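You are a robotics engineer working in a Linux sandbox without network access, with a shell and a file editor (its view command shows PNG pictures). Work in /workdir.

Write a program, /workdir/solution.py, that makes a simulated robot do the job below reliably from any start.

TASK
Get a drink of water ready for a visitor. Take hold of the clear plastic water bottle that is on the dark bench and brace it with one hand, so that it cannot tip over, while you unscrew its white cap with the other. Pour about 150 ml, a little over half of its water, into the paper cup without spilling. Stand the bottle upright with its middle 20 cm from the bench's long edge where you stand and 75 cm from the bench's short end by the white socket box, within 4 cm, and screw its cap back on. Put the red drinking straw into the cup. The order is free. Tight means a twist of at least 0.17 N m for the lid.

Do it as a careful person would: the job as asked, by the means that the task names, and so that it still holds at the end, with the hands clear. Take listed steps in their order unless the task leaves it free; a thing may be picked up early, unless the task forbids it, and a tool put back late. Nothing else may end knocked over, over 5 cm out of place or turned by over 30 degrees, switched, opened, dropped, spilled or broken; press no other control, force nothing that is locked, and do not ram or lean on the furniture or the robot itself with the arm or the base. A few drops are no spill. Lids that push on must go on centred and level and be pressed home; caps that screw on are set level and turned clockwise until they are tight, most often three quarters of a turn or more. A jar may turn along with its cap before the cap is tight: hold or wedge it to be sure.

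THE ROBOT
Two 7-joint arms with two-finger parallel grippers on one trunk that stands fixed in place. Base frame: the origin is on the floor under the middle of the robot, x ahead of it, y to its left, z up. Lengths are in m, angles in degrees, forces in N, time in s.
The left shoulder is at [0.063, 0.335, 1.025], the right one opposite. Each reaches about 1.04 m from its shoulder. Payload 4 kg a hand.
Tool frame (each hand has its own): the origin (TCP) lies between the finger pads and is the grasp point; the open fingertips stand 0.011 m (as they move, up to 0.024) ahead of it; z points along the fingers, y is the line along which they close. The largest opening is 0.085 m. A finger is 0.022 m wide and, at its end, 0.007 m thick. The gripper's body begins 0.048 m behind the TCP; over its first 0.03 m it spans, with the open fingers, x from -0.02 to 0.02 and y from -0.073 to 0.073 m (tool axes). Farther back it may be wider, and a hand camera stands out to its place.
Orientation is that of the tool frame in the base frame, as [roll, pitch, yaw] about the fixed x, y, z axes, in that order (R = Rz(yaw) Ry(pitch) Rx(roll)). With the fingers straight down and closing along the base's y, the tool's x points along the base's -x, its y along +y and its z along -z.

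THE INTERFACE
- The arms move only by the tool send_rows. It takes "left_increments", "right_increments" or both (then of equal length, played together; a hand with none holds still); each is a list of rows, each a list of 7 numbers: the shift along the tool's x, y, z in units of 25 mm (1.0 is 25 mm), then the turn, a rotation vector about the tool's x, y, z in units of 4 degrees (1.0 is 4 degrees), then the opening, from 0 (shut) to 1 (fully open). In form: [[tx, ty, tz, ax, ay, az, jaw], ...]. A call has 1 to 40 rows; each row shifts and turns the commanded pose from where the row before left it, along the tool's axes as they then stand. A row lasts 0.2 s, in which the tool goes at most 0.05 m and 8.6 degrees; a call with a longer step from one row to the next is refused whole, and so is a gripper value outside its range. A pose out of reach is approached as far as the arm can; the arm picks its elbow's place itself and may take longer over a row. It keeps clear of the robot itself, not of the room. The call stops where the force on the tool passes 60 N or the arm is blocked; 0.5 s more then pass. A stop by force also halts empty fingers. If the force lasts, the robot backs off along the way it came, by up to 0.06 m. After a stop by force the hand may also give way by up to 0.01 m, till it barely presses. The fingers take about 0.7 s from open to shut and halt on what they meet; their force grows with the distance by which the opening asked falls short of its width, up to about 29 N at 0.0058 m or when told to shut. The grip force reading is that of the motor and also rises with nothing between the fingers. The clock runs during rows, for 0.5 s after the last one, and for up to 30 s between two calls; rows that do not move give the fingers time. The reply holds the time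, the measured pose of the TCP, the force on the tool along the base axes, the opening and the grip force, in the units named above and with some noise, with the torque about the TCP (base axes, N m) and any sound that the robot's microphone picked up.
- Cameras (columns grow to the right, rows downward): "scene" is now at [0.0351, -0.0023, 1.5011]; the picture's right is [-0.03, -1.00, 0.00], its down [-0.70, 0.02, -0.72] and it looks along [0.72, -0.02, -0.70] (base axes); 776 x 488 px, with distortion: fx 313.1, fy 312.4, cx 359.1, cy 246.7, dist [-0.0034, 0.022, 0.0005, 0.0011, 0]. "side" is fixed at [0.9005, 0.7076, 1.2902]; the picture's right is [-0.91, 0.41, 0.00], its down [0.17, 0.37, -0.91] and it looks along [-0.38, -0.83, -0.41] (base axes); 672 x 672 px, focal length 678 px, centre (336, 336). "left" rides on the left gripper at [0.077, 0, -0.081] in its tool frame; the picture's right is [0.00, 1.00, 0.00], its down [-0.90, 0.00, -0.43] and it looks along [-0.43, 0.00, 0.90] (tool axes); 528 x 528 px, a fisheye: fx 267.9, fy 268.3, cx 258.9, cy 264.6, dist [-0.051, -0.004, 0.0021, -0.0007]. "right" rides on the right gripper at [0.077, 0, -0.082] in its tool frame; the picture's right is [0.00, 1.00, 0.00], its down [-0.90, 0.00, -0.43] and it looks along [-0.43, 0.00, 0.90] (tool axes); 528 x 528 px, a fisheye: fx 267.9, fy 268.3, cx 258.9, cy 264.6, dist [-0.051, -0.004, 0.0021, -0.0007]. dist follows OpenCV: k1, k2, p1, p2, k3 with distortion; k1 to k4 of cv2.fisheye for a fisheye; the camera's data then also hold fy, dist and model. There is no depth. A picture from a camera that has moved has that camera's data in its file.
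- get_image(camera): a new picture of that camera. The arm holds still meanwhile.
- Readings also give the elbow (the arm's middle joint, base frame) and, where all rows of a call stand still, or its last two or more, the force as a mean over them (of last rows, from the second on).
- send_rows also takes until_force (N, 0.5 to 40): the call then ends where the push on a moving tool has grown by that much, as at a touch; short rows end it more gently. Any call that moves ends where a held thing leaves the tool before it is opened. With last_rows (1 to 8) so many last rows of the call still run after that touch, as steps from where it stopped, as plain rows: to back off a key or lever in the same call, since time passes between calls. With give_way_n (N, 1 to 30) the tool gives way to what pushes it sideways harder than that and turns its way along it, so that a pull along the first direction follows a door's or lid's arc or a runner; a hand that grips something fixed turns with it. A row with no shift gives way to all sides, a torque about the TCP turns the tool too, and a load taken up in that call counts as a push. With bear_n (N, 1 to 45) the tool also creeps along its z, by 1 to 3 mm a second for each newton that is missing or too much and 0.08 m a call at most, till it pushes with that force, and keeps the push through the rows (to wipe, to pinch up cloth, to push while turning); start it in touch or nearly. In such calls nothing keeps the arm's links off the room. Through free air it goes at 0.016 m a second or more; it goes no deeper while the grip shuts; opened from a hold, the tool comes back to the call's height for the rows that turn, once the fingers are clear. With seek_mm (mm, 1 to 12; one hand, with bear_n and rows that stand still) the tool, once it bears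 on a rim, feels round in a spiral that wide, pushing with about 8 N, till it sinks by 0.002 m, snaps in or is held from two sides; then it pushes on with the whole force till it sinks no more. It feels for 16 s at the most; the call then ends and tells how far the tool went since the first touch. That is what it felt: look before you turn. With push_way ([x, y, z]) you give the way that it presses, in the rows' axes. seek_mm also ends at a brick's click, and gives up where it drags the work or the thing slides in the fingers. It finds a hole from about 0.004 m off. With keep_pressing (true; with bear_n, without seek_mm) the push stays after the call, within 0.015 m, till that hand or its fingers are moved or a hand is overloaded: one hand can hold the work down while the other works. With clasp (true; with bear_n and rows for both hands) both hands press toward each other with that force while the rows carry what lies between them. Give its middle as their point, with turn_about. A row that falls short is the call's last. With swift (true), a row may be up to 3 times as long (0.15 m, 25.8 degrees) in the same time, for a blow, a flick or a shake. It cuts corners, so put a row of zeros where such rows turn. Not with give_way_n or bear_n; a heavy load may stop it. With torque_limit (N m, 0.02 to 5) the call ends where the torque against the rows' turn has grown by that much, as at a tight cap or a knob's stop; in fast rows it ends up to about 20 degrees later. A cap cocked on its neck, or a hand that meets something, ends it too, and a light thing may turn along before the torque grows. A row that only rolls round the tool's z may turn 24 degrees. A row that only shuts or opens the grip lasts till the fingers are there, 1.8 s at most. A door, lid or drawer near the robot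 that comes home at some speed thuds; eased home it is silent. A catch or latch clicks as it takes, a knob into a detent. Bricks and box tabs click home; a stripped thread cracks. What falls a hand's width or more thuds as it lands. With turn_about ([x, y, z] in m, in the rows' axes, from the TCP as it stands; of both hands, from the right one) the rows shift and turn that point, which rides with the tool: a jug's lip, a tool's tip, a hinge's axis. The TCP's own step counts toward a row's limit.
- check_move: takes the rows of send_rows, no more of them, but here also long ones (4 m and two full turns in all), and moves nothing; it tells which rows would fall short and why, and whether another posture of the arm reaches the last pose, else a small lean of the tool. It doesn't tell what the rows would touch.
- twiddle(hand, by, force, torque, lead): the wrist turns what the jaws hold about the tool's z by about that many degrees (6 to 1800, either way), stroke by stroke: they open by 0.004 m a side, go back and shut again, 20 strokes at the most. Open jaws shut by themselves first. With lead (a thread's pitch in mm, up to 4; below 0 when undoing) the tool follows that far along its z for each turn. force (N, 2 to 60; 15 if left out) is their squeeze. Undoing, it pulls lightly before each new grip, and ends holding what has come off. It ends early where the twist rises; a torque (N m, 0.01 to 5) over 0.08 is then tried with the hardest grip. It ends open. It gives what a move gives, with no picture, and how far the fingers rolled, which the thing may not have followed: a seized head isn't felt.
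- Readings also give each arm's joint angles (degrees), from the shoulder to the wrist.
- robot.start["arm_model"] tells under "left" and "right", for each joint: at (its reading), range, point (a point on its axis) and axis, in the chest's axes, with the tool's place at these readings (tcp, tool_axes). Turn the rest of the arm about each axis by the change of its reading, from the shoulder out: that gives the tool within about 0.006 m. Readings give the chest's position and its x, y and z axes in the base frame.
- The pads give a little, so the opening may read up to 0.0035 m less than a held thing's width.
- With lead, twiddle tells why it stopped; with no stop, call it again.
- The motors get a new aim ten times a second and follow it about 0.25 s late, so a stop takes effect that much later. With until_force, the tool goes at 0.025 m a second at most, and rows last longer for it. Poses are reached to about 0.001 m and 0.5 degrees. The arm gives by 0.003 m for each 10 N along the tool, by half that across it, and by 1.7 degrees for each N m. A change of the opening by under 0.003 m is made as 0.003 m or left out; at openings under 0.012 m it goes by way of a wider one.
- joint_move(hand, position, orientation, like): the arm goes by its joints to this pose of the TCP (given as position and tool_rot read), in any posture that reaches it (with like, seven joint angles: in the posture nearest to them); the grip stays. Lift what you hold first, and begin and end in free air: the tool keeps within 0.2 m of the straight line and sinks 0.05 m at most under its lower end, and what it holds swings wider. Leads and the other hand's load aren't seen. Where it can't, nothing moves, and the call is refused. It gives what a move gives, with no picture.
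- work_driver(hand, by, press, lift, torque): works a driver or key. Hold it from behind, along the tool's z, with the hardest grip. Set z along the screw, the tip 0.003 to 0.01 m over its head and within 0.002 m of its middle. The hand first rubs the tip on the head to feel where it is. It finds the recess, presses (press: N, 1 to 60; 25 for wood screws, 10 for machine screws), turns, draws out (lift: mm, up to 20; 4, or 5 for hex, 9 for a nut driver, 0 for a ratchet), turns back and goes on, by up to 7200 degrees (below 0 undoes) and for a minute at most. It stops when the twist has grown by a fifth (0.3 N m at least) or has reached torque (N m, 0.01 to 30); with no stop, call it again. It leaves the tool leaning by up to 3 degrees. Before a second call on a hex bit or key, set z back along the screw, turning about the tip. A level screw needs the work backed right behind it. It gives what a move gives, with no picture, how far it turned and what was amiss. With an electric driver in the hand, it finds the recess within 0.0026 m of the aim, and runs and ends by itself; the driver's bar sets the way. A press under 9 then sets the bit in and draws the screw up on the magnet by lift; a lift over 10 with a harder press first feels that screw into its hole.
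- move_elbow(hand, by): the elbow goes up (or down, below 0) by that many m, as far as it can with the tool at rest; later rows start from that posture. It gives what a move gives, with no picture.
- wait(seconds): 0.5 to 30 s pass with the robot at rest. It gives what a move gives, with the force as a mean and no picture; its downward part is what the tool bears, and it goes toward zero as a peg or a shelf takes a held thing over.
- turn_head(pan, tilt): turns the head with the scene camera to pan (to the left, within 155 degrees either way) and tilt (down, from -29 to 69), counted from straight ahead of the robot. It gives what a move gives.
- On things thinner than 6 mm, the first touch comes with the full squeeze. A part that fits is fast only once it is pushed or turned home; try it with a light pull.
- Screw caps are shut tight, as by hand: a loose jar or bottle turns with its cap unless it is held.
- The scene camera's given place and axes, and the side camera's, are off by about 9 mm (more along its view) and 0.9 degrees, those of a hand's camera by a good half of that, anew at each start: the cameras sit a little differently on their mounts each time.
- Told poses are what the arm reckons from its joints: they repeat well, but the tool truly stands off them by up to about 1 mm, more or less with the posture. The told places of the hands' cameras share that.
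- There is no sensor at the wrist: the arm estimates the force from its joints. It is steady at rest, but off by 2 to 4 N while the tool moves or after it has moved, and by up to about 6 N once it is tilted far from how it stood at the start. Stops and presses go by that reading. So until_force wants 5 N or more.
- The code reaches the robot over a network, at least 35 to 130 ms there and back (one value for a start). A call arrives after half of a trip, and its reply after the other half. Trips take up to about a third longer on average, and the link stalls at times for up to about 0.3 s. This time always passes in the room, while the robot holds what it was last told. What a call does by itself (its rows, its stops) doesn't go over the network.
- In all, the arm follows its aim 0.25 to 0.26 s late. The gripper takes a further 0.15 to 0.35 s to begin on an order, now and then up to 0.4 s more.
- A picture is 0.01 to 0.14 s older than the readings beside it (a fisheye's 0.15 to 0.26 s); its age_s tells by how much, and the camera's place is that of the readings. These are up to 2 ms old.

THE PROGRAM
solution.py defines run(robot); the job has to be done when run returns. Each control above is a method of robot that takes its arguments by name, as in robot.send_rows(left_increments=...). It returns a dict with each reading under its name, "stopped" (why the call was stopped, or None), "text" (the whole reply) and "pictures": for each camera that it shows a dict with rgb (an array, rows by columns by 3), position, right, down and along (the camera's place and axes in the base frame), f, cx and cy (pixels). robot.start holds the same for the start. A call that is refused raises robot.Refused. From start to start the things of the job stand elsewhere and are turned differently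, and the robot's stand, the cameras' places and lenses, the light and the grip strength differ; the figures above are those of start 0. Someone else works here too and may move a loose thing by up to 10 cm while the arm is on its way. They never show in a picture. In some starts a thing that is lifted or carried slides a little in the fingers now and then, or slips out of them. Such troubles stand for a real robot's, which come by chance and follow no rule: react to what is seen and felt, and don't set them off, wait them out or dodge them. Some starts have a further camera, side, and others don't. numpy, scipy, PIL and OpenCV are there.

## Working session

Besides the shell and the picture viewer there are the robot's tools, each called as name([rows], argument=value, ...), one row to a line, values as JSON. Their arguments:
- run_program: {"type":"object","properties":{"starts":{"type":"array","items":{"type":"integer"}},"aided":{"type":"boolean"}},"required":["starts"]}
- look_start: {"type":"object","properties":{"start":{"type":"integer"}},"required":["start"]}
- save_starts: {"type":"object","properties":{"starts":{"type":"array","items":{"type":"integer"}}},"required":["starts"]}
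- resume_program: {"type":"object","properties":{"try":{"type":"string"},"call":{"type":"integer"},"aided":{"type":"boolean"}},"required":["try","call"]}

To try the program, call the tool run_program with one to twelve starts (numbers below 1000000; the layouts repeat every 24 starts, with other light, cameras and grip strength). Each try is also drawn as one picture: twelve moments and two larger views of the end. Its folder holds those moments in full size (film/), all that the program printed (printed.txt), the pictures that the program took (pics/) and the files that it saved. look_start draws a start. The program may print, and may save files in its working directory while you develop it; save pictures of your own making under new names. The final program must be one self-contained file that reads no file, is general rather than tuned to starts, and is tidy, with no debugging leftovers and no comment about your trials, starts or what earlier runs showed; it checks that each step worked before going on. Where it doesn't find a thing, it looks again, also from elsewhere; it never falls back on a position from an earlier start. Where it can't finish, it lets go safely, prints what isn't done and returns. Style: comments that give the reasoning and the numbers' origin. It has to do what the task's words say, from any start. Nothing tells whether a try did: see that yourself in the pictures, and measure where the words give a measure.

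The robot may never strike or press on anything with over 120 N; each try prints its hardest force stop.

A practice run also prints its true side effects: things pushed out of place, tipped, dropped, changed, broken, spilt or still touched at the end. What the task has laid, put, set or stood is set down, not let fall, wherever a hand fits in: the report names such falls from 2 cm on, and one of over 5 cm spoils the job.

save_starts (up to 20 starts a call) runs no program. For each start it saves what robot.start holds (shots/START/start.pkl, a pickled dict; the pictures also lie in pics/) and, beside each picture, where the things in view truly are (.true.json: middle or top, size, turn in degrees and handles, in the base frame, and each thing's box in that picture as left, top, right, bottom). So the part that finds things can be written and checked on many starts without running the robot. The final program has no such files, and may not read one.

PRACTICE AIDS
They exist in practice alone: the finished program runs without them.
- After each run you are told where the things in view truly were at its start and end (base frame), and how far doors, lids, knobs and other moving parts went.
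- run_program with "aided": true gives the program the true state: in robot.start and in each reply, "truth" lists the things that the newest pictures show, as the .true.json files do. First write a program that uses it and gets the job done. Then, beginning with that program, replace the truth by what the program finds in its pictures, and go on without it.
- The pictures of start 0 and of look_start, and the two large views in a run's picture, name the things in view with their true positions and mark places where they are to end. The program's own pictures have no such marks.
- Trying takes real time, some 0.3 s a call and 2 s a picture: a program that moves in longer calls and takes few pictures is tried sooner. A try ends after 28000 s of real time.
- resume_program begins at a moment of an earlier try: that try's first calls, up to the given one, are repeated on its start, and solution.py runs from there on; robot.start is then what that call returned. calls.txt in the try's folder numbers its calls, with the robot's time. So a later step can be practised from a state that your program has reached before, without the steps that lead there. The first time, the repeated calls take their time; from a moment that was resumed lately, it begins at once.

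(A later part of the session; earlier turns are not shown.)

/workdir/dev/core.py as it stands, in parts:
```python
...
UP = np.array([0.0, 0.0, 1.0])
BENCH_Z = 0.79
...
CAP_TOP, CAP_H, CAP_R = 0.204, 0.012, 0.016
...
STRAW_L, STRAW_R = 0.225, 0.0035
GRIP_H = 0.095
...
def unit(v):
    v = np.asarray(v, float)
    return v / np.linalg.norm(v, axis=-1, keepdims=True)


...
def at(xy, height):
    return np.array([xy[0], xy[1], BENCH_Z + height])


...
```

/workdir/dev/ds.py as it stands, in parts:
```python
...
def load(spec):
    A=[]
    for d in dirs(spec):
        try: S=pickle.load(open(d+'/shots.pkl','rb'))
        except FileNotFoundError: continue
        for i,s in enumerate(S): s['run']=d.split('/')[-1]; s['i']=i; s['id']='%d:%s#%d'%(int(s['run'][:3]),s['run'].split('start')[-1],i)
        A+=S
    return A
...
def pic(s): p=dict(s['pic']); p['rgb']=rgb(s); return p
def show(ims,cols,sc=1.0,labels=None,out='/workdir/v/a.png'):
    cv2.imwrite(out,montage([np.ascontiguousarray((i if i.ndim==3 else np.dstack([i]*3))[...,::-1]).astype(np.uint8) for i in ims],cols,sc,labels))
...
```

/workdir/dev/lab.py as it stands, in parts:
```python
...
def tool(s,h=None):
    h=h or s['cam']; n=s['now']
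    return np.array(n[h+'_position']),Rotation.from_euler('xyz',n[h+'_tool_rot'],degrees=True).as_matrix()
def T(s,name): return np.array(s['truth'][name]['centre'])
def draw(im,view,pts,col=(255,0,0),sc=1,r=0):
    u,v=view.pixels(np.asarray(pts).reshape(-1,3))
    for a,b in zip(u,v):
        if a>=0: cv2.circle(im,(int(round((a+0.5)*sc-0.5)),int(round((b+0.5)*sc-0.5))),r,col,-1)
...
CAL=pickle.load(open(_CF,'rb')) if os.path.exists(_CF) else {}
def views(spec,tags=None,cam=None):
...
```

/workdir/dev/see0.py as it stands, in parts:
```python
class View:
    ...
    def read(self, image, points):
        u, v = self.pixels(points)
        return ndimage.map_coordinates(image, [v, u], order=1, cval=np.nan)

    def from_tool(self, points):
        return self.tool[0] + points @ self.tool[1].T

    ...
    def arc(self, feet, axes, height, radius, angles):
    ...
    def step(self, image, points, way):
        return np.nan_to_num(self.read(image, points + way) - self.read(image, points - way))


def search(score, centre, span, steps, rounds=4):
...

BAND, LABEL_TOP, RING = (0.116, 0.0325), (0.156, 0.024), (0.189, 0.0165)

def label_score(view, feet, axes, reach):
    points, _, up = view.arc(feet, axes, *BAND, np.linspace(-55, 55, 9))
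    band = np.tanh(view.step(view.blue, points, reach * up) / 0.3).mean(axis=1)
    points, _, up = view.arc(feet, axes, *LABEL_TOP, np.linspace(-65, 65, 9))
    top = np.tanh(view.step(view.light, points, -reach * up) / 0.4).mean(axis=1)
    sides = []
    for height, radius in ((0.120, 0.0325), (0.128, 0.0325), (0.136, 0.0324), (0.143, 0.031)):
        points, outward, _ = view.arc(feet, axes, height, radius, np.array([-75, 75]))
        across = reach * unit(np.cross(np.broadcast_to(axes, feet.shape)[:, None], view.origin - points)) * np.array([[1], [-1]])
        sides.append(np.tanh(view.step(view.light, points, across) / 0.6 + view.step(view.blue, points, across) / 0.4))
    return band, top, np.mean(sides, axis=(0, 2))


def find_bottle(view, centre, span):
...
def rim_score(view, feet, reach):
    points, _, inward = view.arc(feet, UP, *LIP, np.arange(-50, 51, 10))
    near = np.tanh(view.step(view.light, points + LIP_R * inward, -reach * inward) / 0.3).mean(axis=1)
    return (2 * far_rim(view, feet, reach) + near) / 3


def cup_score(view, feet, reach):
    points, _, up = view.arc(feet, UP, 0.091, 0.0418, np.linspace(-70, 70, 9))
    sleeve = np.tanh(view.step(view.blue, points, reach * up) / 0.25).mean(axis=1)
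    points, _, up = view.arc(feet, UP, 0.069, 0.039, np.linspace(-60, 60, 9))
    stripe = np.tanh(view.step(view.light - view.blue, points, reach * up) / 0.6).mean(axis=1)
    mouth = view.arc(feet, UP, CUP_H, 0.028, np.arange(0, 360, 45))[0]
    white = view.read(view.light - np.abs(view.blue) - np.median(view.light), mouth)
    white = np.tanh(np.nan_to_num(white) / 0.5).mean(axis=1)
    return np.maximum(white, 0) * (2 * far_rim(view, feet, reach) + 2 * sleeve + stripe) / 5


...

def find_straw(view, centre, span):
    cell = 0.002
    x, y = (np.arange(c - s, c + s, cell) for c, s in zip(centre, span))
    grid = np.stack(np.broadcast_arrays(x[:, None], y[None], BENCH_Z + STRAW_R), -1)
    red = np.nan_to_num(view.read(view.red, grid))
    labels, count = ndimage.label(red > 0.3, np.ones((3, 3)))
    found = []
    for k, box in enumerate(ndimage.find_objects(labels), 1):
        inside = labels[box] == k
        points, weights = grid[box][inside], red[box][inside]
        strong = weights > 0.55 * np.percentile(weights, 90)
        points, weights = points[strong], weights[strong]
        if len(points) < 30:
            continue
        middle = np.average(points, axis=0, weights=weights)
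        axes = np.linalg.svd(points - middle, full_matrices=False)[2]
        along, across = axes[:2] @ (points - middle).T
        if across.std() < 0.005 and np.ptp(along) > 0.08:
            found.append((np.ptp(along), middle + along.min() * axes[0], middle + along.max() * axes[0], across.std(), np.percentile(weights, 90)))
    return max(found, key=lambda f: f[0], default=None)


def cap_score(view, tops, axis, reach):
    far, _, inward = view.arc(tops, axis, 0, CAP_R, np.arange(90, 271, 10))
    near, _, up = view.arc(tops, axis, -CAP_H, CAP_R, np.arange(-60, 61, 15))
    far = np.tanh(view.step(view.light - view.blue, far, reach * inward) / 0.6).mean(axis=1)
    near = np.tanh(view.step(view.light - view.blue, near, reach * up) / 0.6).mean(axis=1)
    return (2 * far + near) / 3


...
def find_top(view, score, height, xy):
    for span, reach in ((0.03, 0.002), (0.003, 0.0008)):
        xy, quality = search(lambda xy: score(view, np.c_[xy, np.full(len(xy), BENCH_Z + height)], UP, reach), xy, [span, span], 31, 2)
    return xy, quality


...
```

```bash
cd /workdir && cat > dev/t19.py <<'EOF'
exec(open('/workdir/dev/lab.py').read())
np.set_printoptions(precision=1)
for cam in ('left','right'):
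    o=np.array([1000*c[0] for k,c in CAL.items() if k[1]==cam]); print(cam,len(o),o.mean(0),o.std(0))
# raw (uncalibrated) versus calibrated bias per view in tool x
rows=[]
for s,v in views('8,9,14','cap','left'):
    l=T(s,'lid'); p,R=tool(s); raw=View(pic(s),tool(s))
    xy,q=find_top(v,cap_score,CAP_TOP,l[:2]); xy0,q0=find_top(raw,cap_score,CAP_TOP,l[:2])
    # free height
    c,q=search(lambda c:cap_score(v,c,UP,0.0008),at(xy,CAP_TOP),[0.006,0.006,0.012],13,4)
    rows.append(np.r_[1000*(R.T@(at(xy,0)-at(l,0)))[:2],1000*(R.T@(at(xy0,0)-at(l,0)))[:2],1000*(R.T@(c-l-0.006*UP)),1000*(l[2]+0.006-BENCH_Z),s['pic'].get('age_s',0)*1000])
rows=np.array(rows); print('cal xy, raw xy, free xyz, true top, age');print(rows.mean(0)); print(rows.std(0))
print(s['truth']['lid'],s['truth']['water bottle'])
EOF
python3 dev/t19.py
```

```text
left 17 [ 2.1  0.2 -0.9] [4.3 2.4 4.8]
right 17 [0.6 1.  0.2] [4.1 3.7 4.1]
cal xy, raw xy, free xyz, true top, age
[  2.8  -0.3   1.2  -0.6   2.6  -0.3   1.4 204.9 205.6]
[ 1.2  1.3  3.4  2.5  1.   1.3  1.1  0.3 26. ]
{'name': 'lid', 'centre': [0.711, 0.363, 0.989], 'size': [0.032, 0.032, 0.012], 'yaw': -163.0, 'tilt': 0, 'foot_top_z': [0.983, 0.995]} {'name': 'water bottle', 'centre': [0.711, 0.363, 0.891], 'size': [0.064, 0.064, 0.201], 'yaw': -163.0, 'tilt': 0, 'foot_top_z': [0.79, 0.991]}
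```

```bash
cd /workdir && sed -i 's/^STRIP_X, STRIP_Y, STRIP_Z = .*/STRIP_X, STRIP_Y, STRIP_Z = 0.0084, (0.045, 0.0505), (-0.0265, 0.0087)/' dev/see0.py && rm dev/cal.pkl && python3 dev/t19.py && cat dev/t7.py dev/t12.py && cat > dev/t20.py <<'EOF'
exec(open('/workdir/dev/lab.py').read())
# height profile of the bottle's front as seen from several places, true centre
hs=np.arange(0.10,0.215,0.0005)
import collections
acc=collections.defaultdict(list)
for s,v in views('8,9,14','high mid near around regripped open','right'):
    if s['run']=='009_start7': continue
    b=T(s,'water bottle'); foot=b-0.1005*UP
    if s['truth']['water bottle']['tilt']>0: continue
    f=np.array([[b[0],b[1],BENCH_Z+(0.0007 if s['tag'] in('regripped','open') else 0)]])
    def best(img,r,lo,hi,sign,ang):
        H=np.arange(lo,hi,0.00025)
        val=[sign*v.step(img,*(lambda a:(a[0],0.001*a[2]))(v.arc(f,UP,h,r,ang))).mean() for h in H]
        return H[np.argmax(val)]
    acc[s['tag']].append([best(v.blue,0.0325,0.105,0.122,1,np.linspace(-40,40,9)),best(v.light,0.024,0.148,0.165,-1,np.linspace(-40,40,9)),best(v.light,0.015,0.178,0.192,1,np.linspace(-40,40,9))])
np.set_printoptions(precision=1)
for k,a in acc.items(): a=1000*np.array(a); print(k,len(a),np.median(a,0),a.std(0))
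EOF
python3 dev/t20.py
```

```text
left 0 nan nan
right 0 nan nan
cal xy, raw xy, free xyz, true top, age
[ -0.3  -0.3   1.2  -0.6   0.   -0.3   0.  204.9 205.6]
[ 1.2  1.3  3.4  2.5  1.   1.3  1.1  0.3 26. ]
{'name': 'lid', 'centre': [0.711, 0.363, 0.989], 'size': [0.032, 0.032, 0.012], 'yaw': -163.0, 'tilt': 0, 'foot_top_z': [0.983, 0.995]} {'name': 'water bottle', 'centre': [0.711, 0.363, 0.891], 'size': [0.064, 0.064, 0.201], 'yaw': -163.0, 'tilt': 0, 'foot_top_z': [0.79, 0.991]}
exec(open('/workdir/dev/lab.py').read())
import collections
R=collections.defaultdict(list); t0=time.time(); n=0
for s,v in views('9,14','survey high mid near backed placed'):
    if s['run']=='009_start7' and s['i']>10: continue
    tr=T(s,'water bottle')[:2]
    if s['tag']=='survey': xy,q,f=find_bottle(v,(0.85,0.05),(0.28,0.62))
    else: xy,q,f=find_bottle(v,tr+[0.03,-0.02],(0.14,0.14))
    n+=1; e=(xy-tr)*1000; fw=unit(v.tool[1][:2,2]); R[s['tag'],s['cam']].append([e@fw,e@[-fw[1],fw[0]],q,f])
    if np.linalg.norm(e)>12: print(s['id'],s['tag'],xy,tr,round(q,2))
for k,r in R.items():
    r=np.array(r); print(k,len(r),'med',np.median(r[:,:2],0).round(1),'sd',r[:,:2].std(0).round(1),'max',np.abs(r[:,:2]).max(0).round(1),'q',r[:,2].min().round(2),np.median(r[:,2]).round(2),'fine',r[:,3].min().round(2))
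print((time.time()-t0)/n)
exec(open('/workdir/dev/lab.py').read())
ims=[];lab=[]
for run,G in itertools.groupby(views('9,14','tilt* poured','right'),key=lambda x:x[0]['run']):
    out=[]
    for s,v in G:
        if s['tag']=='tilt45' or run=='009_start7': continue
        tr=at(T(s,'paper cup'),0)
        if s['tag']=='tilt75':
            xy,q,f=find_cup(v,tr[:2]+[0.003,0.002],(0.016,0.016)); xy,f=fit_rim(v,xy); out.append('e%s q%.2f %.2f'%(np.round((xy-tr)*1000).astype(int),q,f))
            if np.linalg.norm(xy-tr)>0.0035 or len(ims)<2:
                im=cv2.resize(np.clip(v.rgb,0,255).astype(np.uint8),None,fx=1.5,fy=1.5)
                for c,col in ((tr,(0,255,0)),(xy,(255,0,0))): draw(im,v,v.arc(c[None],UP,*LIP,np.arange(0,360,6))[0],col,1.5,1)
                ims.append(im[0:400,380:780]); lab.append(s['id'])
        V,q,h,sp=water_in_cup(v,xy); out.append('%d'%V if q>0.4 else '-')
        if s['tag']=='poured': out.append('true-centre %d refit %d'%(water_in_cup(v,tr)[0],water_in_cup(v,fit_rim(v,xy)[0])[0]))
    print(run[-7:],' '.join(out))
show(ims[:8],4,0.9,lab)
high 16 [112.2 152.6 185.1] [3.9 2.9 3. ]
mid 16 [113.4 153.  185.8] [2.2 1.7 1.4]
near 16 [112.8 153.6 188. ] [1.5 1.6 2.2]
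around 16 [111.8 152.9 187.4] [1.  0.8 0.8]
regripped 31 [112.  152.8 186.8] [0.9 0.9 1.2]
open 16 [112.  152.9 186.9] [0.8 0.8 0.9]/workdir/dev/t19.py:4: RuntimeWarning: Mean of empty slice.
  o=np.array([1000*c[0] for k,c in CAL.items() if k[1]==cam]); print(cam,len(o),o.mean(0),o.std(0))
numpy/_core/_methods.py:144: RuntimeWarning: invalid value encountered in scalar divide
  ret = ret.dtype.type(ret / rcount)
numpy/_core/_methods.py:222: RuntimeWarning: Degrees of freedom <= 0 for slice
  ret = _var(a, axis=axis, dtype=dtype, out=out, ddof=ddof,
numpy/_core/_methods.py:180: RuntimeWarning: invalid value encountered in divide
  arrmean = um.true_divide(arrmean, div, out=arrmean,
numpy/_core/_methods.py:214: RuntimeWarning: invalid value encountered in scalar divide
  ret = ret.dtype.type(ret / rcount)
```

```bash
cd /workdir && python3 - <<'EOF'
import re
s=open('dev/see0.py').read()
s=s.replace("(0.116, 0.0325), (0.156, 0.024), (0.189, 0.0165)","(0.112, 0.0325), (0.153, 0.024), (0.189, 0.0165)")
s=s.replace("((0.120, 0.0325), (0.128, 0.0325), (0.136, 0.0324), (0.143, 0.031))","((0.117, 0.0325), (0.125, 0.0325), (0.133, 0.0324), (0.140, 0.031))")
open('dev/see0.py','w').write(s)
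EOF
python3 dev/t7.py; cat > dev/t21.py <<'EOF'
exec(open('/workdir/dev/lab.py').read())
import collections
np.set_printoptions(precision=1)
D=[(s,v) for s,v in views('8,9,14','survey cupfar cupnear tilt75 poured strawsurvey','right') if s['run']!='009_start7']
def tot(h,r,rr,sel):
    global LIP,LIP_R
    LIP,LIP_R=(h,r),rr
    return np.mean([rim_score(v,at(T(s,'paper cup'),0)[None],0.001)[0] for s,v in D if s['tag'] in sel])
for sel in (('cupfar','cupnear'),('tilt75','poured'),('cupfar','cupnear','tilt75','poured','survey')):
    best=max((tot(h,r,rr,sel),h,r,rr) for h in np.arange(0.106,0.113,0.001) for r in np.arange(0.042,0.0461,0.001) for rr in (0.0012,0.0018,0.0024))
    print(sel,np.array(best)*1000)
acc=collections.defaultdict(list)
for s,v in D:
    f=at(T(s,'paper cup'),0)[None]
    def best(img,r,lo,hi,sign,ang):
        H=np.arange(lo,hi,0.00025)
        val=[sign*v.step(img,*(lambda a:(a[0],0.002*a[2]))(v.arc(f,UP,h,r,ang))).mean() for h in H]
        return H[np.argmax(val)]
    acc[s['tag']].append([best(v.blue,0.0418,0.08,0.10,1,np.linspace(-50,50,9)),best(v.light-v.blue,0.039,0.058,0.078,1,np.linspace(-50,50,9))])
for k,a in acc.items(): a=1000*np.array(a); print(k,len(a),np.median(a,0),a.std(0))
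EOF
python3 dev/t21.py
```

```text
9:7#0 survey [ 0.947  -0.1772] [ 0.928 -0.161] 0.58
14:7#0 survey [ 0.9477 -0.1772] [ 0.928 -0.161] 0.58
14:14#0 survey [ 0.6977 -0.1133] [ 0.702 -0.101] 0.77
14:16#1 survey [ 0.8863 -0.4192] [0.901 0.166] 0.56
('survey', 'left') 16 med [ 1.  -2.7] sd [7.6 5.1] max [22.1 12.9] q 0.58 0.73 fine 0.62
('survey', 'right') 16 med [-0.2  1.4] sd [ 28.6 139.2] max [116.6 573.6] q 0.56 0.75 fine 0.54
('high', 'right') 16 med [-0.2  0.6] sd [1.8 1.1] max [3.9 2.5] q 0.66 0.84 fine 0.55
('mid', 'right') 16 med [0.7 0.1] sd [1.7 1.2] max [2.6 3.6] q 0.78 0.86 fine 0.64
('near', 'right') 16 med [ 1.8 -0.2] sd [3.8 1.4] max [10.9  3.4] q 0.75 0.84 fine 0.51
('placed', 'right') 15 med [-1.3  0.8] sd [1.4 0.9] max [3.7 1.8] q 0.7 0.81 fine 0.58
('backed', 'right') 8 med [-1.   0.3] sd [1.7 1.2] max [2.9 2.2] q 0.78 0.88 fine 0.62
0.18200321336394376
('cupfar', 'cupnear') [260.  110.   43.    2.4]
('tilt75', 'poured') [419.8 109.   45.    2.4]
('cupfar', 'cupnear', 'tilt75', 'poured', 'survey') [348.4 111.   44.    1.2]
survey 16 [87.9 66.1] [4.4 4.6]
tilt75 16 [89.6 66. ] [3.5 4. ]
poured 16 [88.8 64.5] [2.8 2.9]
cupfar 8 [87.9 63.1] [1.  1.1]
cupnear 8 [88.4 64.5] [0.9 1.6]
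strawsurvey 7 [87.5 64.5] [2.5 3.3]
```

```bash
cd /workdir && sed -i 's/view.arc(feet, UP, 0.091, 0.0418/view.arc(feet, UP, 0.088, 0.0415/; s/view.arc(feet, UP, 0.069, 0.039,/view.arc(feet, UP, 0.065, 0.039,/' dev/see0.py && python3 dev/t12.py && python3 dev/t9.py | cut -c1-200
```

```text
_start2 e[0 1 2] q0.60 0.59 - - - 19 65 104 150 170 176 true-centre 178 refit 176
_start3 e[-1  0  2] q0.51 0.60 - - - 27 68 110 152 172 174 true-centre 176 refit 174
_start4 e[-1  1  1] q0.57 0.70 - - - 22 67 104 138 164 174 true-centre 172 refit 172
_start5 e[1 1 4] q0.57 0.61 - - - 30 65 100 140 170 172 true-centre 188 refit 172
_start6 e[-1  0  2] q0.57 0.62 - - - 27 75 113 150 168 176 true-centre 178 refit 176
_start7 
_start8 e[-2 -1  1] q0.50 0.58 - - - - - - - - - true-centre 7 refit 7
_start9 e[ 1 -1 -3] q0.49 0.46 - - - 32 75 113 152 178 184 true-centre 178 refit 186
_start7 e[0 2 2] q0.57 0.64 - - - 34 70 115 150 174 180 true-centre 184 refit 178
start10 e[-2 -1  2] q0.57 0.63 - - - - 70 108 142 162 172 true-centre 172 refit 174
start11 e[-1  1  1] q0.67 0.78 - - - - 24 72 100 134 140 true-centre 138 refit 142
start12 e[-2  0 -1] q0.57 0.68 - - - - 50 97 126 152 156 true-centre 144 refit 156
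start13 e[-1  0  1] q0.49 0.54 - - - 30 63 97 136 166 172 true-centre 174 refit 176
start14 e[-2  2 -1] q0.48 0.67 - - - 30 67 110 140 168 176 true-centre 164 refit 166
start15 e[ 0  1 -1] q0.47 0.61 - - - 18 63 110 138 170 174 true-centre 168 refit 170
start16 e[0 1 0] q0.58 0.60 - - - 29 70 106 132 168 176 true-centre 174 refit 178
9:7#0 survey left [ 0.9118 -0.3244] [ 0.891 -0.303] 0.58
14:7#0 survey left [ 0.9122 -0.3249] [ 0.891 -0.303] 0.58
14:14#0 survey left [ 0.814 -0.284] [ 0.818 -0.266] 0.55
('survey', 'left') 16 med [ 6.6 -1.2] sd [10.1  5. ] max [29.7 11.8] q 0.53 0.64 false 0.29 0.25
('survey', 'right') 16 med [0.4 0.9] sd [2.3 2. ] max [4.9 4.9] q 0.51 0.61 false 0.29 0.23
('tilt45', 'right') 15 med [1.6 1.3] sd [1.5 4.6] max [ 4.9 14.8] q 0.25 0.28 false 0.28 0.21
('tilt75', 'right') 15 med [ 1.5 -0.9] sd [1.6 1.4] max [5.4 2.7] q 0.47 0.57 false 0.28 0.19
('tilt89', 'right') 15 med [1.4 0.4] sd [1.3 1.8] max [4.1 3.9] q 0.22 0.4 false 0.21 0.17
('tilt94', 'right') 15 med [1.5 1.5] sd [1.5 2.2] max [6.  6.5] q 0.22 0.33 false 0.2 0.17
('poured', 'right') 15 med [ 1.6 -0.1] sd [1.3 1.5] max [4.9 3.5] q 0.41 0.53 false 0.25 0.2
('cupfar', 'right') 8 med [-1.2  0.1] sd [2.2 1.3] max [4.1 2.3] q 0.49 0.66 false 0.22 0.2
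('cupnear', 'right') 8 med [ 1.1 -0.1] sd [1.2 1.2] max [2.7 3.1] q 0.5 0.74 false 0.4 0.25
('strawsurvey', 'right') 7 med [0.5 1.8] sd [2.5 3.3] max [4.3 5.6] q 0.58 0.63 false 0.09 0.03
0.31482143035301796
```

View /workdir/v/a.png

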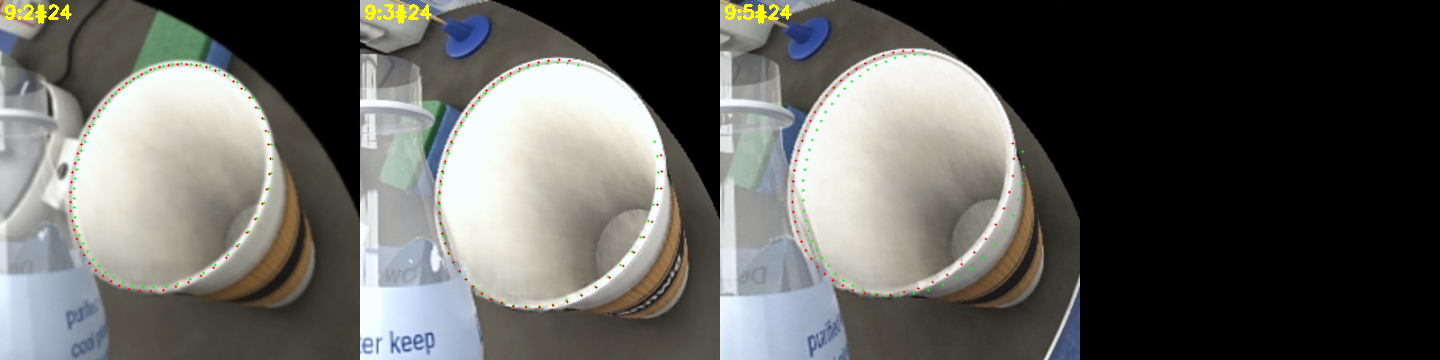

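```bash
cd /workdir && cat >> dev/see0.py <<'EOF'


def seat_axes(seats):
    pitch = np.radians(seats[:, 2])
    axes = np.c_[np.cos(pitch), np.zeros(len(seats)), np.sin(pitch)]
    return np.c_[seats[:, 0], np.zeros(len(seats)), seats[:, 1]] - GRIP_H * axes, axes


def held_bottle(view):
    def score(seats, reach):
        feet, axes = seat_axes(seats)
        feet, axes = view.from_tool(feet), axes @ view.tool[1].T
        band, top, sides = label_score(view, feet, axes, reach)
        points, _, up = view.arc(feet, axes, *RING, np.linspace(-75, 75, 11))
        ring = np.tanh(view.step(view.light, points, reach * up) / 0.3).mean(axis=1)
        return (band + top + sides + ring) / 4
    seat, _ = search(lambda s: score(s, 0.0015), [-0.01, 0, 0], [0.024, 0.012, 16], (25, 9, 17), 2)
    return search(lambda s: score(s, 0.0005), seat, [0.002, 0.003, 3], 9, 3)
EOF
sed -i 's/(0.189, 0.0165)$/(0.187, 0.0165)/' dev/see0.py
cat > dev/t22.py <<'EOF'
exec(open('/workdir/dev/lab.py').read())
import collections
np.set_printoptions(precision=1)
acc=collections.defaultdict(list); ims=[];lab=[]; t0=time.time(); n=0
for s,v in views('8,9,14','held regripped open carried cupnear tilt45 tilt75 tilt89 tilt94 poured','right'):
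    if s['run']=='009_start7': continue
    p,R=tool(s); b=T(s,'water bottle'); c=R.T@(b-p)
    seat,q=held_bottle(v); n+=1
    tl=s['truth']['water bottle']['tilt']
    e=np.r_[1000*(seat[0]-(c[0]-0.0055)),1000*(seat[1]-c[2]),seat[2],q]
    slid=c[0]-0.0055<-0.003
    acc[s['tag'],bool(slid)].append(e)
    if (abs(e[0])>3.5 or abs(e[1])>4 or (abs(e[2])>4 and not slid)) and len(ims)<8 or (slid and s['tag'] in('carried',) and len(ims)<3):
        print(s['id'],s['tag'],'true',1000*(c[0]-0.0055),1000*c[2],tl,'err',e)
        im=np.clip(v.rgb,0,255).astype(np.uint8); f,a=seat_axes(seat[None]); f,a=v.from_tool(f),a@R.T
        for hr in (BAND,LABEL_TOP,RING): draw(im,v,v.arc(f,a,*hr,np.linspace(-75,75,21))[0],r=1)
        ims.append(im[:400,64:464]); lab.append(s['id']+s['tag'])
for k,a in acc.items(): a=np.array(a); print(k,len(a),'med',np.median(a[:,:3],0),'sd',a[:,:3].std(0),'q %.2f %.2f'%(a[:,3].min(),np.median(a[:,3])))
print((time.time()-t0)/n)
show(ims,4,1.0,lab)
EOF
python3 dev/t22.py
```

```text
8:1#9 carried true -4.997480510959862 0.33165500819861654 2 err [-0.4  1.1 -1.3  0.5]
8:1#12 regripped true -0.19981793385130153 0.6639901850804034 0 err [-6.6 -5.4 14.8  0.3]
8:1#22 carried true -3.5999999999999868 -0.35299608667463367 1 err [-5.7 -2.7  9.9  0.3]
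8:1#23 tilt45 true -3.7531189040479727 -0.33960102521662705 45 err [ 0.6  4.4 -3.   0.4]
8:1#24 tilt75 true -3.21003121835014 0.33445397541745553 75 err [-4.8 -0.8  6.1  0.4]
8:1#31 poured true -3.1419843720714473 0.15640749206445417 78 err [-4.6  0.2  4.9  0.5]
8:1#35 regripped true 0.0007202318917168271 0.33630661202018425 0 err [-4.2  0.8  6.7  0.4]
8:1#44 carried true 0.3000000000000259 0.7182665284330695 0 err [ 3.4  0.5 -4.7  0.4]
('held', False) 16 med [-1.4  1.3  0.6] sd [3.  2.4 4.1] q 0.31 0.41
('carried', True) 10 med [-2.   1.1 -1.7] sd [2.1 1.6 5.4] q 0.26 0.45
('regripped', False) 32 med [-0.6  1.3  0.4] sd [3.3 3.5 5.1] q 0.32 0.41
('open', False) 16 med [-1.3  1.1  0.7] sd [3.  3.  4.2] q 0.32 0.41
('tilt45', True) 3 med [-0.9  3.6 -3.9] sd [2.8 1.1 7.2] q 0.40 0.41
('tilt75', True) 3 med [-6.6 -0.6 -0.2] sd [1.2 1.2 9.3] q 0.33 0.42
('poured', True) 3 med [-5.5  2.4 -0.8] sd [0.6 1.6 9.9] q 0.36 0.47
('carried', False) 62 med [-0.3  1.4  0.4] sd [3.6 3.2 6. ] q 0.25 0.41
('tilt45', False) 13 med [-5.1  2.3  0.2] sd [3.6 3.9 3.8] q 0.31 0.39
('tilt75', False) 13 med [-4.7  5.   0.4] sd [2.  3.7 4.3] q 0.31 0.35
('tilt89', False) 13 med [-5.3  0.3  2.8] sd [3.1 4.3 5.6] q 0.23 0.34
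('tilt94', False) 13 med [-5.9  0.8  4.2] sd [1.7 2.8 3.3] q 0.24 0.30
('poured', False) 13 med [-4.5  0.9  0.6] sd [1.7 3.9 3.8] q 0.26 0.34
('tilt89', True) 2 med [-6.9  1.2 -8.5] sd [0.8 1.5 7.5] q 0.36 0.37
('tilt94', True) 2 med [-7.4  0.5 -7.7] sd [0.2 1.4 8.8] q 0.33 0.36
('cupnear', False) 7 med [-0.6  0.8  0.5] sd [2.4 3.6 1.9] q 0.30 0.40
('cupnear', True) 1 med [-0.9  1.4 -2.9] sd [0. 0. 0.] q 0.46 0.46
0.08360259489970165
```

View /workdir/v/a.png

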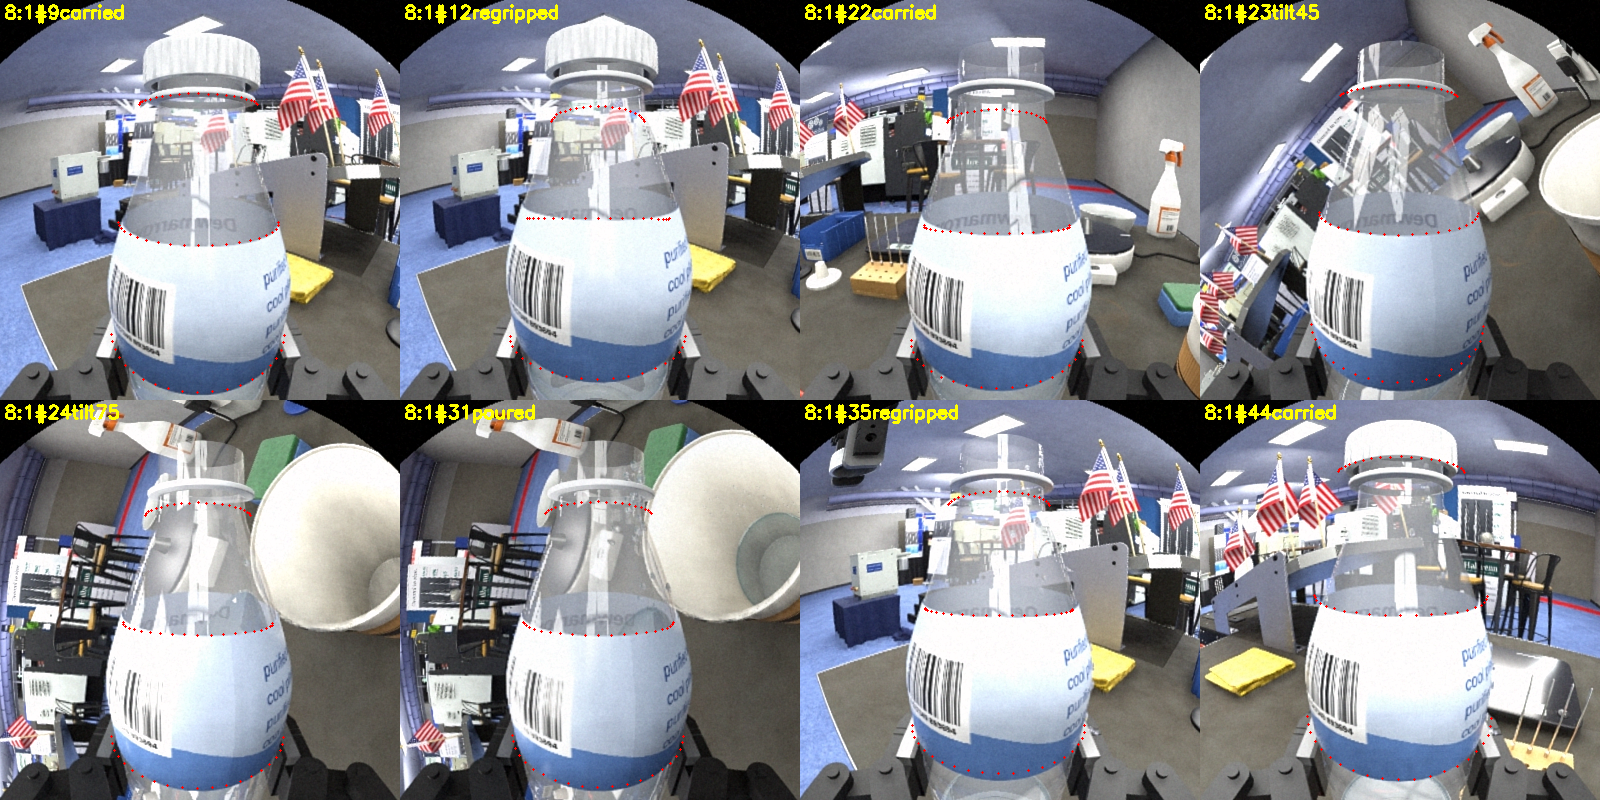

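```bash
cd /workdir && python3 - <<'EOF'
s=open('dev/see0.py').read()
s=s[:s.index('def seat_axes')]
s+='''def label_print(view, seats, blur):
    h, angle = np.meshgrid(np.arange(0.109, 0.157, 0.0015), np.radians(np.arange(-48, 49, 3.0)))
    radius = np.interp(h, (0.133, 0.140, 0.153, 0.16), (0.0325, 0.031, 0.024, 0.0215)).ravel()
    x, y, z = h.ravel() - GRIP_H, radius * np.sin(angle.ravel()), -radius * np.cos(angle.ravel())
    slide, ahead, pitch = seats.T[..., None]
    cos, sin = np.cos(np.radians(pitch)), np.sin(np.radians(pitch))
    points = np.stack(np.broadcast_arrays(slide + cos * x - sin * z, y, ahead + sin * x + cos * z), -1)
    image = view.light - view.blue
    image = cv2.GaussianBlur(image, (0, 0), blur) - cv2.GaussianBlur(image, (0, 0), 3 * blur)
    values = np.nan_to_num(view.read(image, view.from_tool(points)))
    return unit(values - values.mean(axis=1, keepdims=True))


def held_bottle(view, first):
    seat = np.array([-0.01, 0, 0])
    for blur, span, steps in ((6, [0.02, 0.008, 15], (21, 5, 11)), (2.5, [0.002, 0.003, 3], 7)):
        known = label_print(first, np.zeros((1, 3)), blur)[0]
        seat, quality = search(lambda seats: label_print(view, seats, blur) @ known, seat, span, steps, 2)
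    return seat, quality
'''
open('dev/see0.py','w').write(s)
EOF
cat > dev/t22.py <<'EOF'
exec(open('/workdir/dev/lab.py').read())
import collections
np.set_printoptions(precision=1)
acc=collections.defaultdict(list); t0=time.time(); n=0
for s,v in views('8,9,14','held regripped open carried cupnear tilt45 tilt75 tilt89 tilt94 poured','right'):
    if s['run']=='009_start7': continue
    p,R=tool(s); b=T(s,'water bottle'); c=R.T@(b-p)
    if s['tag'] in ('held','regripped'): first,c0=v,c; continue
    seat,q=held_bottle(v,first); n+=1
    tl=s['truth']['water bottle']['tilt']
    e=np.r_[1000*(seat[0]-(c[0]-c0[0])),1000*(seat[1]-c[2]+c0[2]),seat[2],q]
    slid=c[0]-c0[0]<-0.003
    acc[s['tag'],bool(slid)].append(e)
    if abs(e[0])>2.5 or abs(e[1])>3 or abs(e[2])>3 or (slid and s['tag'] in('carried',)):
        print(s['id'],s['tag'],'true',1000*(c-c0)[[0,2]],tl,'err',e[:3],'%.2f'%q)
for k,a in acc.items(): a=np.array(a); print(k,len(a),'med',np.median(a[:,:3],0),'sd',a[:,:3].std(0),'q %.2f %.2f'%(a[:,3].min(),np.median(a[:,3])))
print((time.time()-t0)/n)
EOF
python3 dev/t22.py
```

```text
8:1#9 carried true [-5.9 -0.9] 2 err [ 0.3  0.6 -2. ] 0.75
8:1#22 carried true [-3.4 -1. ] 1 err [ 0.5  0.4 -1. ] 0.87
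8:1#32 carried true [-3.1 -0.4] 1 err [-0.  -0.3 -1. ] 0.91
9:2#9 carried true [-3.1 -0.5] 0 err [ 1.1 -0.2 -1.3] 0.85
9:4#23 tilt45 true [-1.4 -0.2] 45 err [ 3.4  0.2 -4. ] 0.79
9:4#24 tilt75 true [-1.9  0.3] 75 err [ 3.6 -1.3 -3.3] 0.67
9:4#28 tilt89 true [-1.8  0.2] 89 err [ 3.8 -0.8 -3.7] 0.59
9:4#31 tilt94 true [-1.8  0.5] 94 err [ 4.7 -1.5 -4.3] 0.59
9:4#32 poured true [-1.3 -0.3] 78 err [ 3.3 -0.7 -3.3] 0.66
9:5#32 poured true [-1.3  0.7] 78 err [-2.7 -1.7  1. ] 0.63
9:8#22 carried true [-19.4   4.2] 24 err [-15.1   2.5  -4. ] 0.38
9:8#23 tilt45 true [-20.2   5. ] 50 err [-9.8  2.  -9. ] 0.37
9:8#24 tilt75 true [-20.    4.3] 66 err [-11.5  -2.9   1. ] 0.43
9:8#28 tilt89 true [-20.8   4.8] 80 err [-12.3  -3.4   3. ] 0.33
9:8#31 tilt94 true [-20.8   5. ] 84 err [-13.4  -1.    0. ] 0.27
9:8#32 poured true [-20.8   4.3] 70 err [-10.1  -2.3   0.3] 0.39
9:8#33 carried true [-16.7  -1.3] 0 err [-12.   10.6  -1. ] 0.40
14:11#9 carried true [-13.5  -0.6] 4 err [-6.5  2.3  0.3] 0.60
14:11#22 carried true [-5.5 -0.1] 3 err [-0.7 -0.9 -2.7] 0.80
14:11#24 carried true [-5.4 -0.6] 3 err [-2.2  0.3 -1.3] 0.78
14:11#27 tilt75 true [-9.6 -0.4] 73 err [-1.1  0.1 -5. ] 0.70
14:11#31 tilt89 true [-9.7 -0.8] 87 err [-1.8  0.8 -4.3] 0.67
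14:11#34 tilt94 true [-9.6 -0.1] 92 err [-0.4  0.1 -5.3] 0.67
14:11#35 poured true [-9.8 -0.5] 76 err [-1.7  0.5 -4. ] 0.67
14:11#36 carried true [-9.4 -0.4] 5 err [-0.6  0.4 -4.7] 0.77
14:12#22 carried true [-6.2 -0.2] 2 err [ 3.3 -0.4 -4.7] 0.66
14:12#24 carried true [-6.  -0.4] 2 err [ 4.2  0.1 -5.3] 0.69
14:12#25 cupnear true [-6.  -0.4] 2 err [ 4.2  0.1 -5.3] 0.67
14:12#26 tilt45 true [-5.1 -0.9] 45 err [ 4.5 -0.1 -6. ] 0.62
14:12#27 tilt75 true [-6.  -0.5] 74 err [ 1.5 -0.5 -3.3] 0.62
14:12#36 carried true [-8.4 -1.6] 4 err [ 6.4 -0.7 -7.3] 0.56
14:15#35 poured true [-1.  -0.2] 78 err [ 3.   0.6 -2.3] 0.74
('carried', True) 13 med [-0.   0.3 -2. ] sd [5.9 2.9 2.1] q 0.38 0.75
('open', False) 16 med [0. 0. 0.] sd [0.5 0.4 0.3] q 0.89 1.00
('tilt45', True) 4 med [-0.4  0.  -4. ] sd [5.3 0.9 3.1] q 0.37 0.69
('tilt75', True) 4 med [-0.2 -0.2 -2.7] sd [5.3 1.3 2.2] q 0.43 0.66
('poured', False) 13 med [ 1.8 -0.4 -1. ] sd [1.6 0.6 1.3] q 0.60 0.70
('carried', False) 59 med [0.1 0.1 0.3] sd [0.9 0.7 1.2] q 0.63 0.90
('tilt45', False) 12 med [0.4 0.  0. ] sd [1.3 0.7 1.3] q 0.68 0.84
('tilt75', False) 12 med [ 1.1 -0.4 -0.7] sd [1.4 0.5 1.2] q 0.61 0.74
('tilt89', False) 12 med [ 0.1 -0.5  0.3] sd [1.7 0.7 1.7] q 0.53 0.66
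('tilt94', False) 12 med [ 0.1 -0.1 -0.5] sd [1.8 0.6 1.6] q 0.51 0.66
('tilt89', True) 3 med [-1.8 -0.8 -1.3] sd [5.1 1.8 3. ] q 0.33 0.59
('tilt94', True) 3 med [-0.4 -0.7 -1.3] sd [6.2 0.5 2.3] q 0.27 0.57
('poured', True) 3 med [-1.7 -0.6 -2. ] sd [4.6 1.2 1.8] q 0.39 0.61
('cupnear', False) 6 med [0.  0.4 0.8] sd [0.6 0.9 0.7] q 0.78 0.91
('cupnear', True) 2 med [ 1.3  0.2 -3.7] sd [3.  0.1 1.7] q 0.67 0.73
0.29486287325278093
```

```bash
cd /workdir && python3 - <<'EOF'
s=open('dev/see0.py').read()
s=s[:s.index('def label_print')]
s+='''def held_bottle(view):
    up = view.tool[1][:, 0]

    def score(heights):
        band, top, _ = label_score(view, view.tool[0] - heights * up, up, 0.001)
        return (band + top) / 2
    (height,), quality = search(score, [GRIP_H + 0.015], [0.03], 61, 2)
    return height, quality
'''
a=s.index('def find_straw'); b=s.index('def cap_score')
s=s[:a]+'''def find_straw(view, centre, plane, span):
    a, b = (np.arange(-s, s, 0.002) for s in span)
    grid = centre + a[:, None, None] * plane[0] + b[None, :, None] * plane[1]
    red = np.nan_to_num(view.read(view.red, grid))
    labels, count = ndimage.label(red > 0.3, np.ones((3, 3)))
    found = []
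    for k, box in enumerate(ndimage.find_objects(labels), 1):
        inside = labels[box] == k
        points, weights = grid[box][inside], red[box][inside]
        strong = weights > 0.55 * np.percentile(weights, 90)
        points, weights = points[strong], weights[strong]
        if len(points) < 30:
            continue
        middle = np.average(points, axis=0, weights=weights)
        axes = np.linalg.svd(points - middle, full_matrices=False)[2]
        along, across = axes[:2] @ (points - middle).T
        if across.std() < 0.005 and np.ptp(along) > 0.06:
            found.append((np.ptp(along), middle + along.min() * axes[0], middle + along.max() * axes[0], across.std(), np.percentile(weights, 90)))
    return max(found, key=lambda f: f[0], default=None)


'''+s[b:]
open('dev/see0.py','w').write(s)
EOF
cat > dev/t23.py <<'EOF'
exec(open('/workdir/dev/lab.py').read())
import collections
np.set_printoptions(precision=1)
acc=collections.defaultdict(list)
for s,v in views('8,9,14','held regripped open carried cupnear tilt45 tilt75 tilt89 poured released around near placed backed','right'):
    if s['run']=='009_start7': continue
    p,R=tool(s); b=T(s,'water bottle'); c=R.T@(b-p)
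    if s['tag'] in('released','around'):
        xy,q,f=find_bottle(v,p[:2],(0.03,0.03)); e=1000*(R.T@(at(xy,0)-at(b,0)))[1:]; acc['find '+s['tag']].append(np.r_[e,q,f]); continue
    h,q=held_bottle(v)
    if s['tag'] in ('near','placed','backed'): acc['empty '+s['tag']].append([0,0,q,q]); continue
    true=0.1005-c[0]; acc[s['tag']].append([1000*(h-true),0,q,q])
    if abs(h-true)>0.0035 or true>0.103: print(s['id'],s['tag'],'true %.1f got %.1f q %.2f'%(1000*true,1000*h,q))
for k,a in acc.items(): a=np.array(a); print(k,len(a),'med',np.median(a[:,:2],0),'sd',a[:,:2].std(0),'max',np.abs(a[:,:2]).max(0),'q %.2f..%.2f'%(a[:,2].min(),a[:,2].max()))
for s,v in views('14','strawover strawin strawdone','right'):
    p,R=tool(s,'left'); m=T(s,'drinking straw'); cup=T(s,'paper cup')
    if s['tag']=='strawdone':
        f=find_straw(v,at(cup,0.16),(UP,unit(np.cross(UP,cup-v.origin))),(0.12,0.15)); ref=at(cup,0)
        print(s['id'],'in cup',f and (round(f[0],3),1000*(f[1]-ref),1000*(f[2]-ref),round(f[3],4)))
    elif s['tag']=='strawover':
        f=find_straw(v,p,(R[:,0],R[:,2]),(0.24,0.24))
        lo,hi=sorted(f[1:3],key=lambda e:e[2]); mid=lo+unit(hi-lo)*STRAW_L/2
        print(s['id'],'held L %.3f'%f[0],'tip',1000*R.T@(lo-p),'mid err',1000*(mid-m),'sd %.4f'%f[3])
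EOF
python3 dev/t23.py; python3 - <<'EOF'
import json,glob
T={}
for f in glob.glob('/workdir/shots/0/pics/*.true.json'):
    for t in json.load(open(f))['things']: T[t['name']+str(t.get('centre',''))]=t
for t in T.values():
    if 'centre' in t and t['centre'][0]<1.12 and abs(t['centre'][1]-0.09)<0.7 and t['centre'][2]>0.78: print(t['name'],'dx %.3f dy %.3f'%(t['centre'][0]-0.67,t['centre'][1]-0.09),t['size'],t['yaw'])
EOF
```

```text
9:3#24 tilt75 true 93.6 got 90.0 q 0.32
9:3#28 tilt89 true 93.3 got 89.3 q 0.26
9:3#32 poured true 93.5 got 89.7 q 0.40
9:8#22 carried true 114.6 got 121.7 q 0.23
9:8#23 tilt45 true 115.4 got 81.0 q 0.27
9:8#24 tilt75 true 115.3 got 121.7 q 0.18
9:8#28 tilt89 true 116.1 got 141.0 q 0.28
9:8#32 poured true 116.0 got 82.0 q 0.08
9:8#33 carried true 111.9 got 112.0 q 0.39
14:10#25 cupnear true 92.2 got 88.3 q 0.44
14:11#9 carried true 109.1 got 113.3 q 0.69
14:11#27 tilt75 true 104.7 got 110.0 q 0.59
14:11#31 tilt89 true 104.8 got 110.0 q 0.48
14:11#35 poured true 104.9 got 109.7 q 0.57
14:11#36 carried true 104.5 got 109.0 q 0.73
14:15#26 tilt45 true 93.5 got 89.3 q 0.42
empty near 16 med [0. 0.] sd [0. 0.] max [0. 0.] q 0.15..0.35
find around 16 med [ 0.1 -0.6] sd [1.1 0.8] max [2.5 1.8] q 0.55..0.88
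held 16 med [-0.7  0. ] sd [0.8 0. ] max [2.2 0. ] q 0.45..0.66
carried 72 med [-1.1  0. ] sd [1.7 0. ] max [7.1 0. ] q 0.23..0.79
find released 48 med [ 0.1 -0.2] sd [1.  0.9] max [2.8 2.9] q 0.50..0.88
regripped 32 med [-0.8  0. ] sd [0.8 0. ] max [3.1 0. ] q 0.36..0.66
open 16 med [-1.  0.] sd [0.9 0. ] max [3.1 0. ] q 0.37..0.65
tilt45 16 med [-0.5  0. ] sd [8.3 0. ] max [34.4  0. ] q 0.27..0.74
tilt75 16 med [-0.5  0. ] sd [2.6 0. ] max [6.4 0. ] q 0.18..0.59
poured 16 med [-0.9  0. ] sd [8.3 0. ] max [34.  0.] q 0.08..0.57
empty placed 16 med [0. 0.] sd [0. 0.] max [0. 0.] q 0.13..0.26
tilt89 15 med [-0.5  0. ] sd [6.7 0. ] max [24.9  0. ] q 0.26..0.50
cupnear 8 med [-1.4  0. ] sd [1.8 0. ] max [3.9 0. ] q 0.38..0.79
empty backed 8 med [0. 0.] sd [0. 0.] max [0. 0.] q 0.13..0.32
14:7#63 held L 0.148 tip [-144.2   -0.    87.6] mid err [-3.3  3.3 -3.9] sd 0.0027
14:7#68 in cup (np.float64(0.115), array([-17.2,  25.8,  81.3]), array([-52.8,  79. , 177.3]), np.float64(0.003))
14:10#63 held L 0.221 tip [-136.5   -0.    89. ] mid err [-1.2  0.9  3.2] sd 0.0022
14:10#68 in cup (np.float64(0.143), array([-8.5, 11.6, 69.7]), array([-55.1,  75. , 189.3]), np.float64(0.0028))
14:11#63 held L 0.230 tip [-140.2   -0.    89.6] mid err [-0.4  1.9 -1.5] sd 0.0024
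14:11#68 in cup (np.float64(0.157), array([-12.6,  10.2,  71.9]), array([-67.4,  54.7, 212.6]), np.float64(0.0028))
14:12#63 held L 0.227 tip [-137.9    0.    90.3] mid err [ 0.1 -1.9  0.9] sd 0.0026
14:12#68 in cup (np.float64(0.12), array([ 13.7, -11.7,  70. ]), array([ 69.6, -59.7, 164.7]), np.float64(0.0032))
14:13#63 held L 0.225 tip [-140.8    0.    92.1] mid err [ 1.3 -0.8 -1. ] sd 0.0030
14:13#68 in cup (np.float64(0.167), array([ 2.7, -2.3, 77.9]), array([ 13.2, -11.4, 243.9]), np.float64(0.003))
14:14#63 held L 0.148 tip [-140.4   -0.    97.1] mid err [ 2.9 -2.4 -3.4] sd 0.0028
14:14#68 in cup (np.float64(0.123), array([-11.8,  12.7,  77.1]), array([-58.1,  62.4, 179.2]), np.float64(0.0031))
14:16#63 held L 0.153 tip [-142.3    0.    89.3] mid err [-1.4  2.5 -2.1] sd 0.0025
14:16#68 in cup (np.float64(0.151), array([-12.6,  13.9,  73.6]), array([-61.2,  67.5, 206.5]), np.float64(0.0031))
water bottle dx 0.175 dy -0.114 [0.064, 0.064, 0.201] -137.0
paper cup dx 0.101 dy -0.281 [0.09, 0.088, 0.112] -167.0
drinking straw dx 0.090 dy 0.047 [0.007, 0.007, 0.225] 0.0
```

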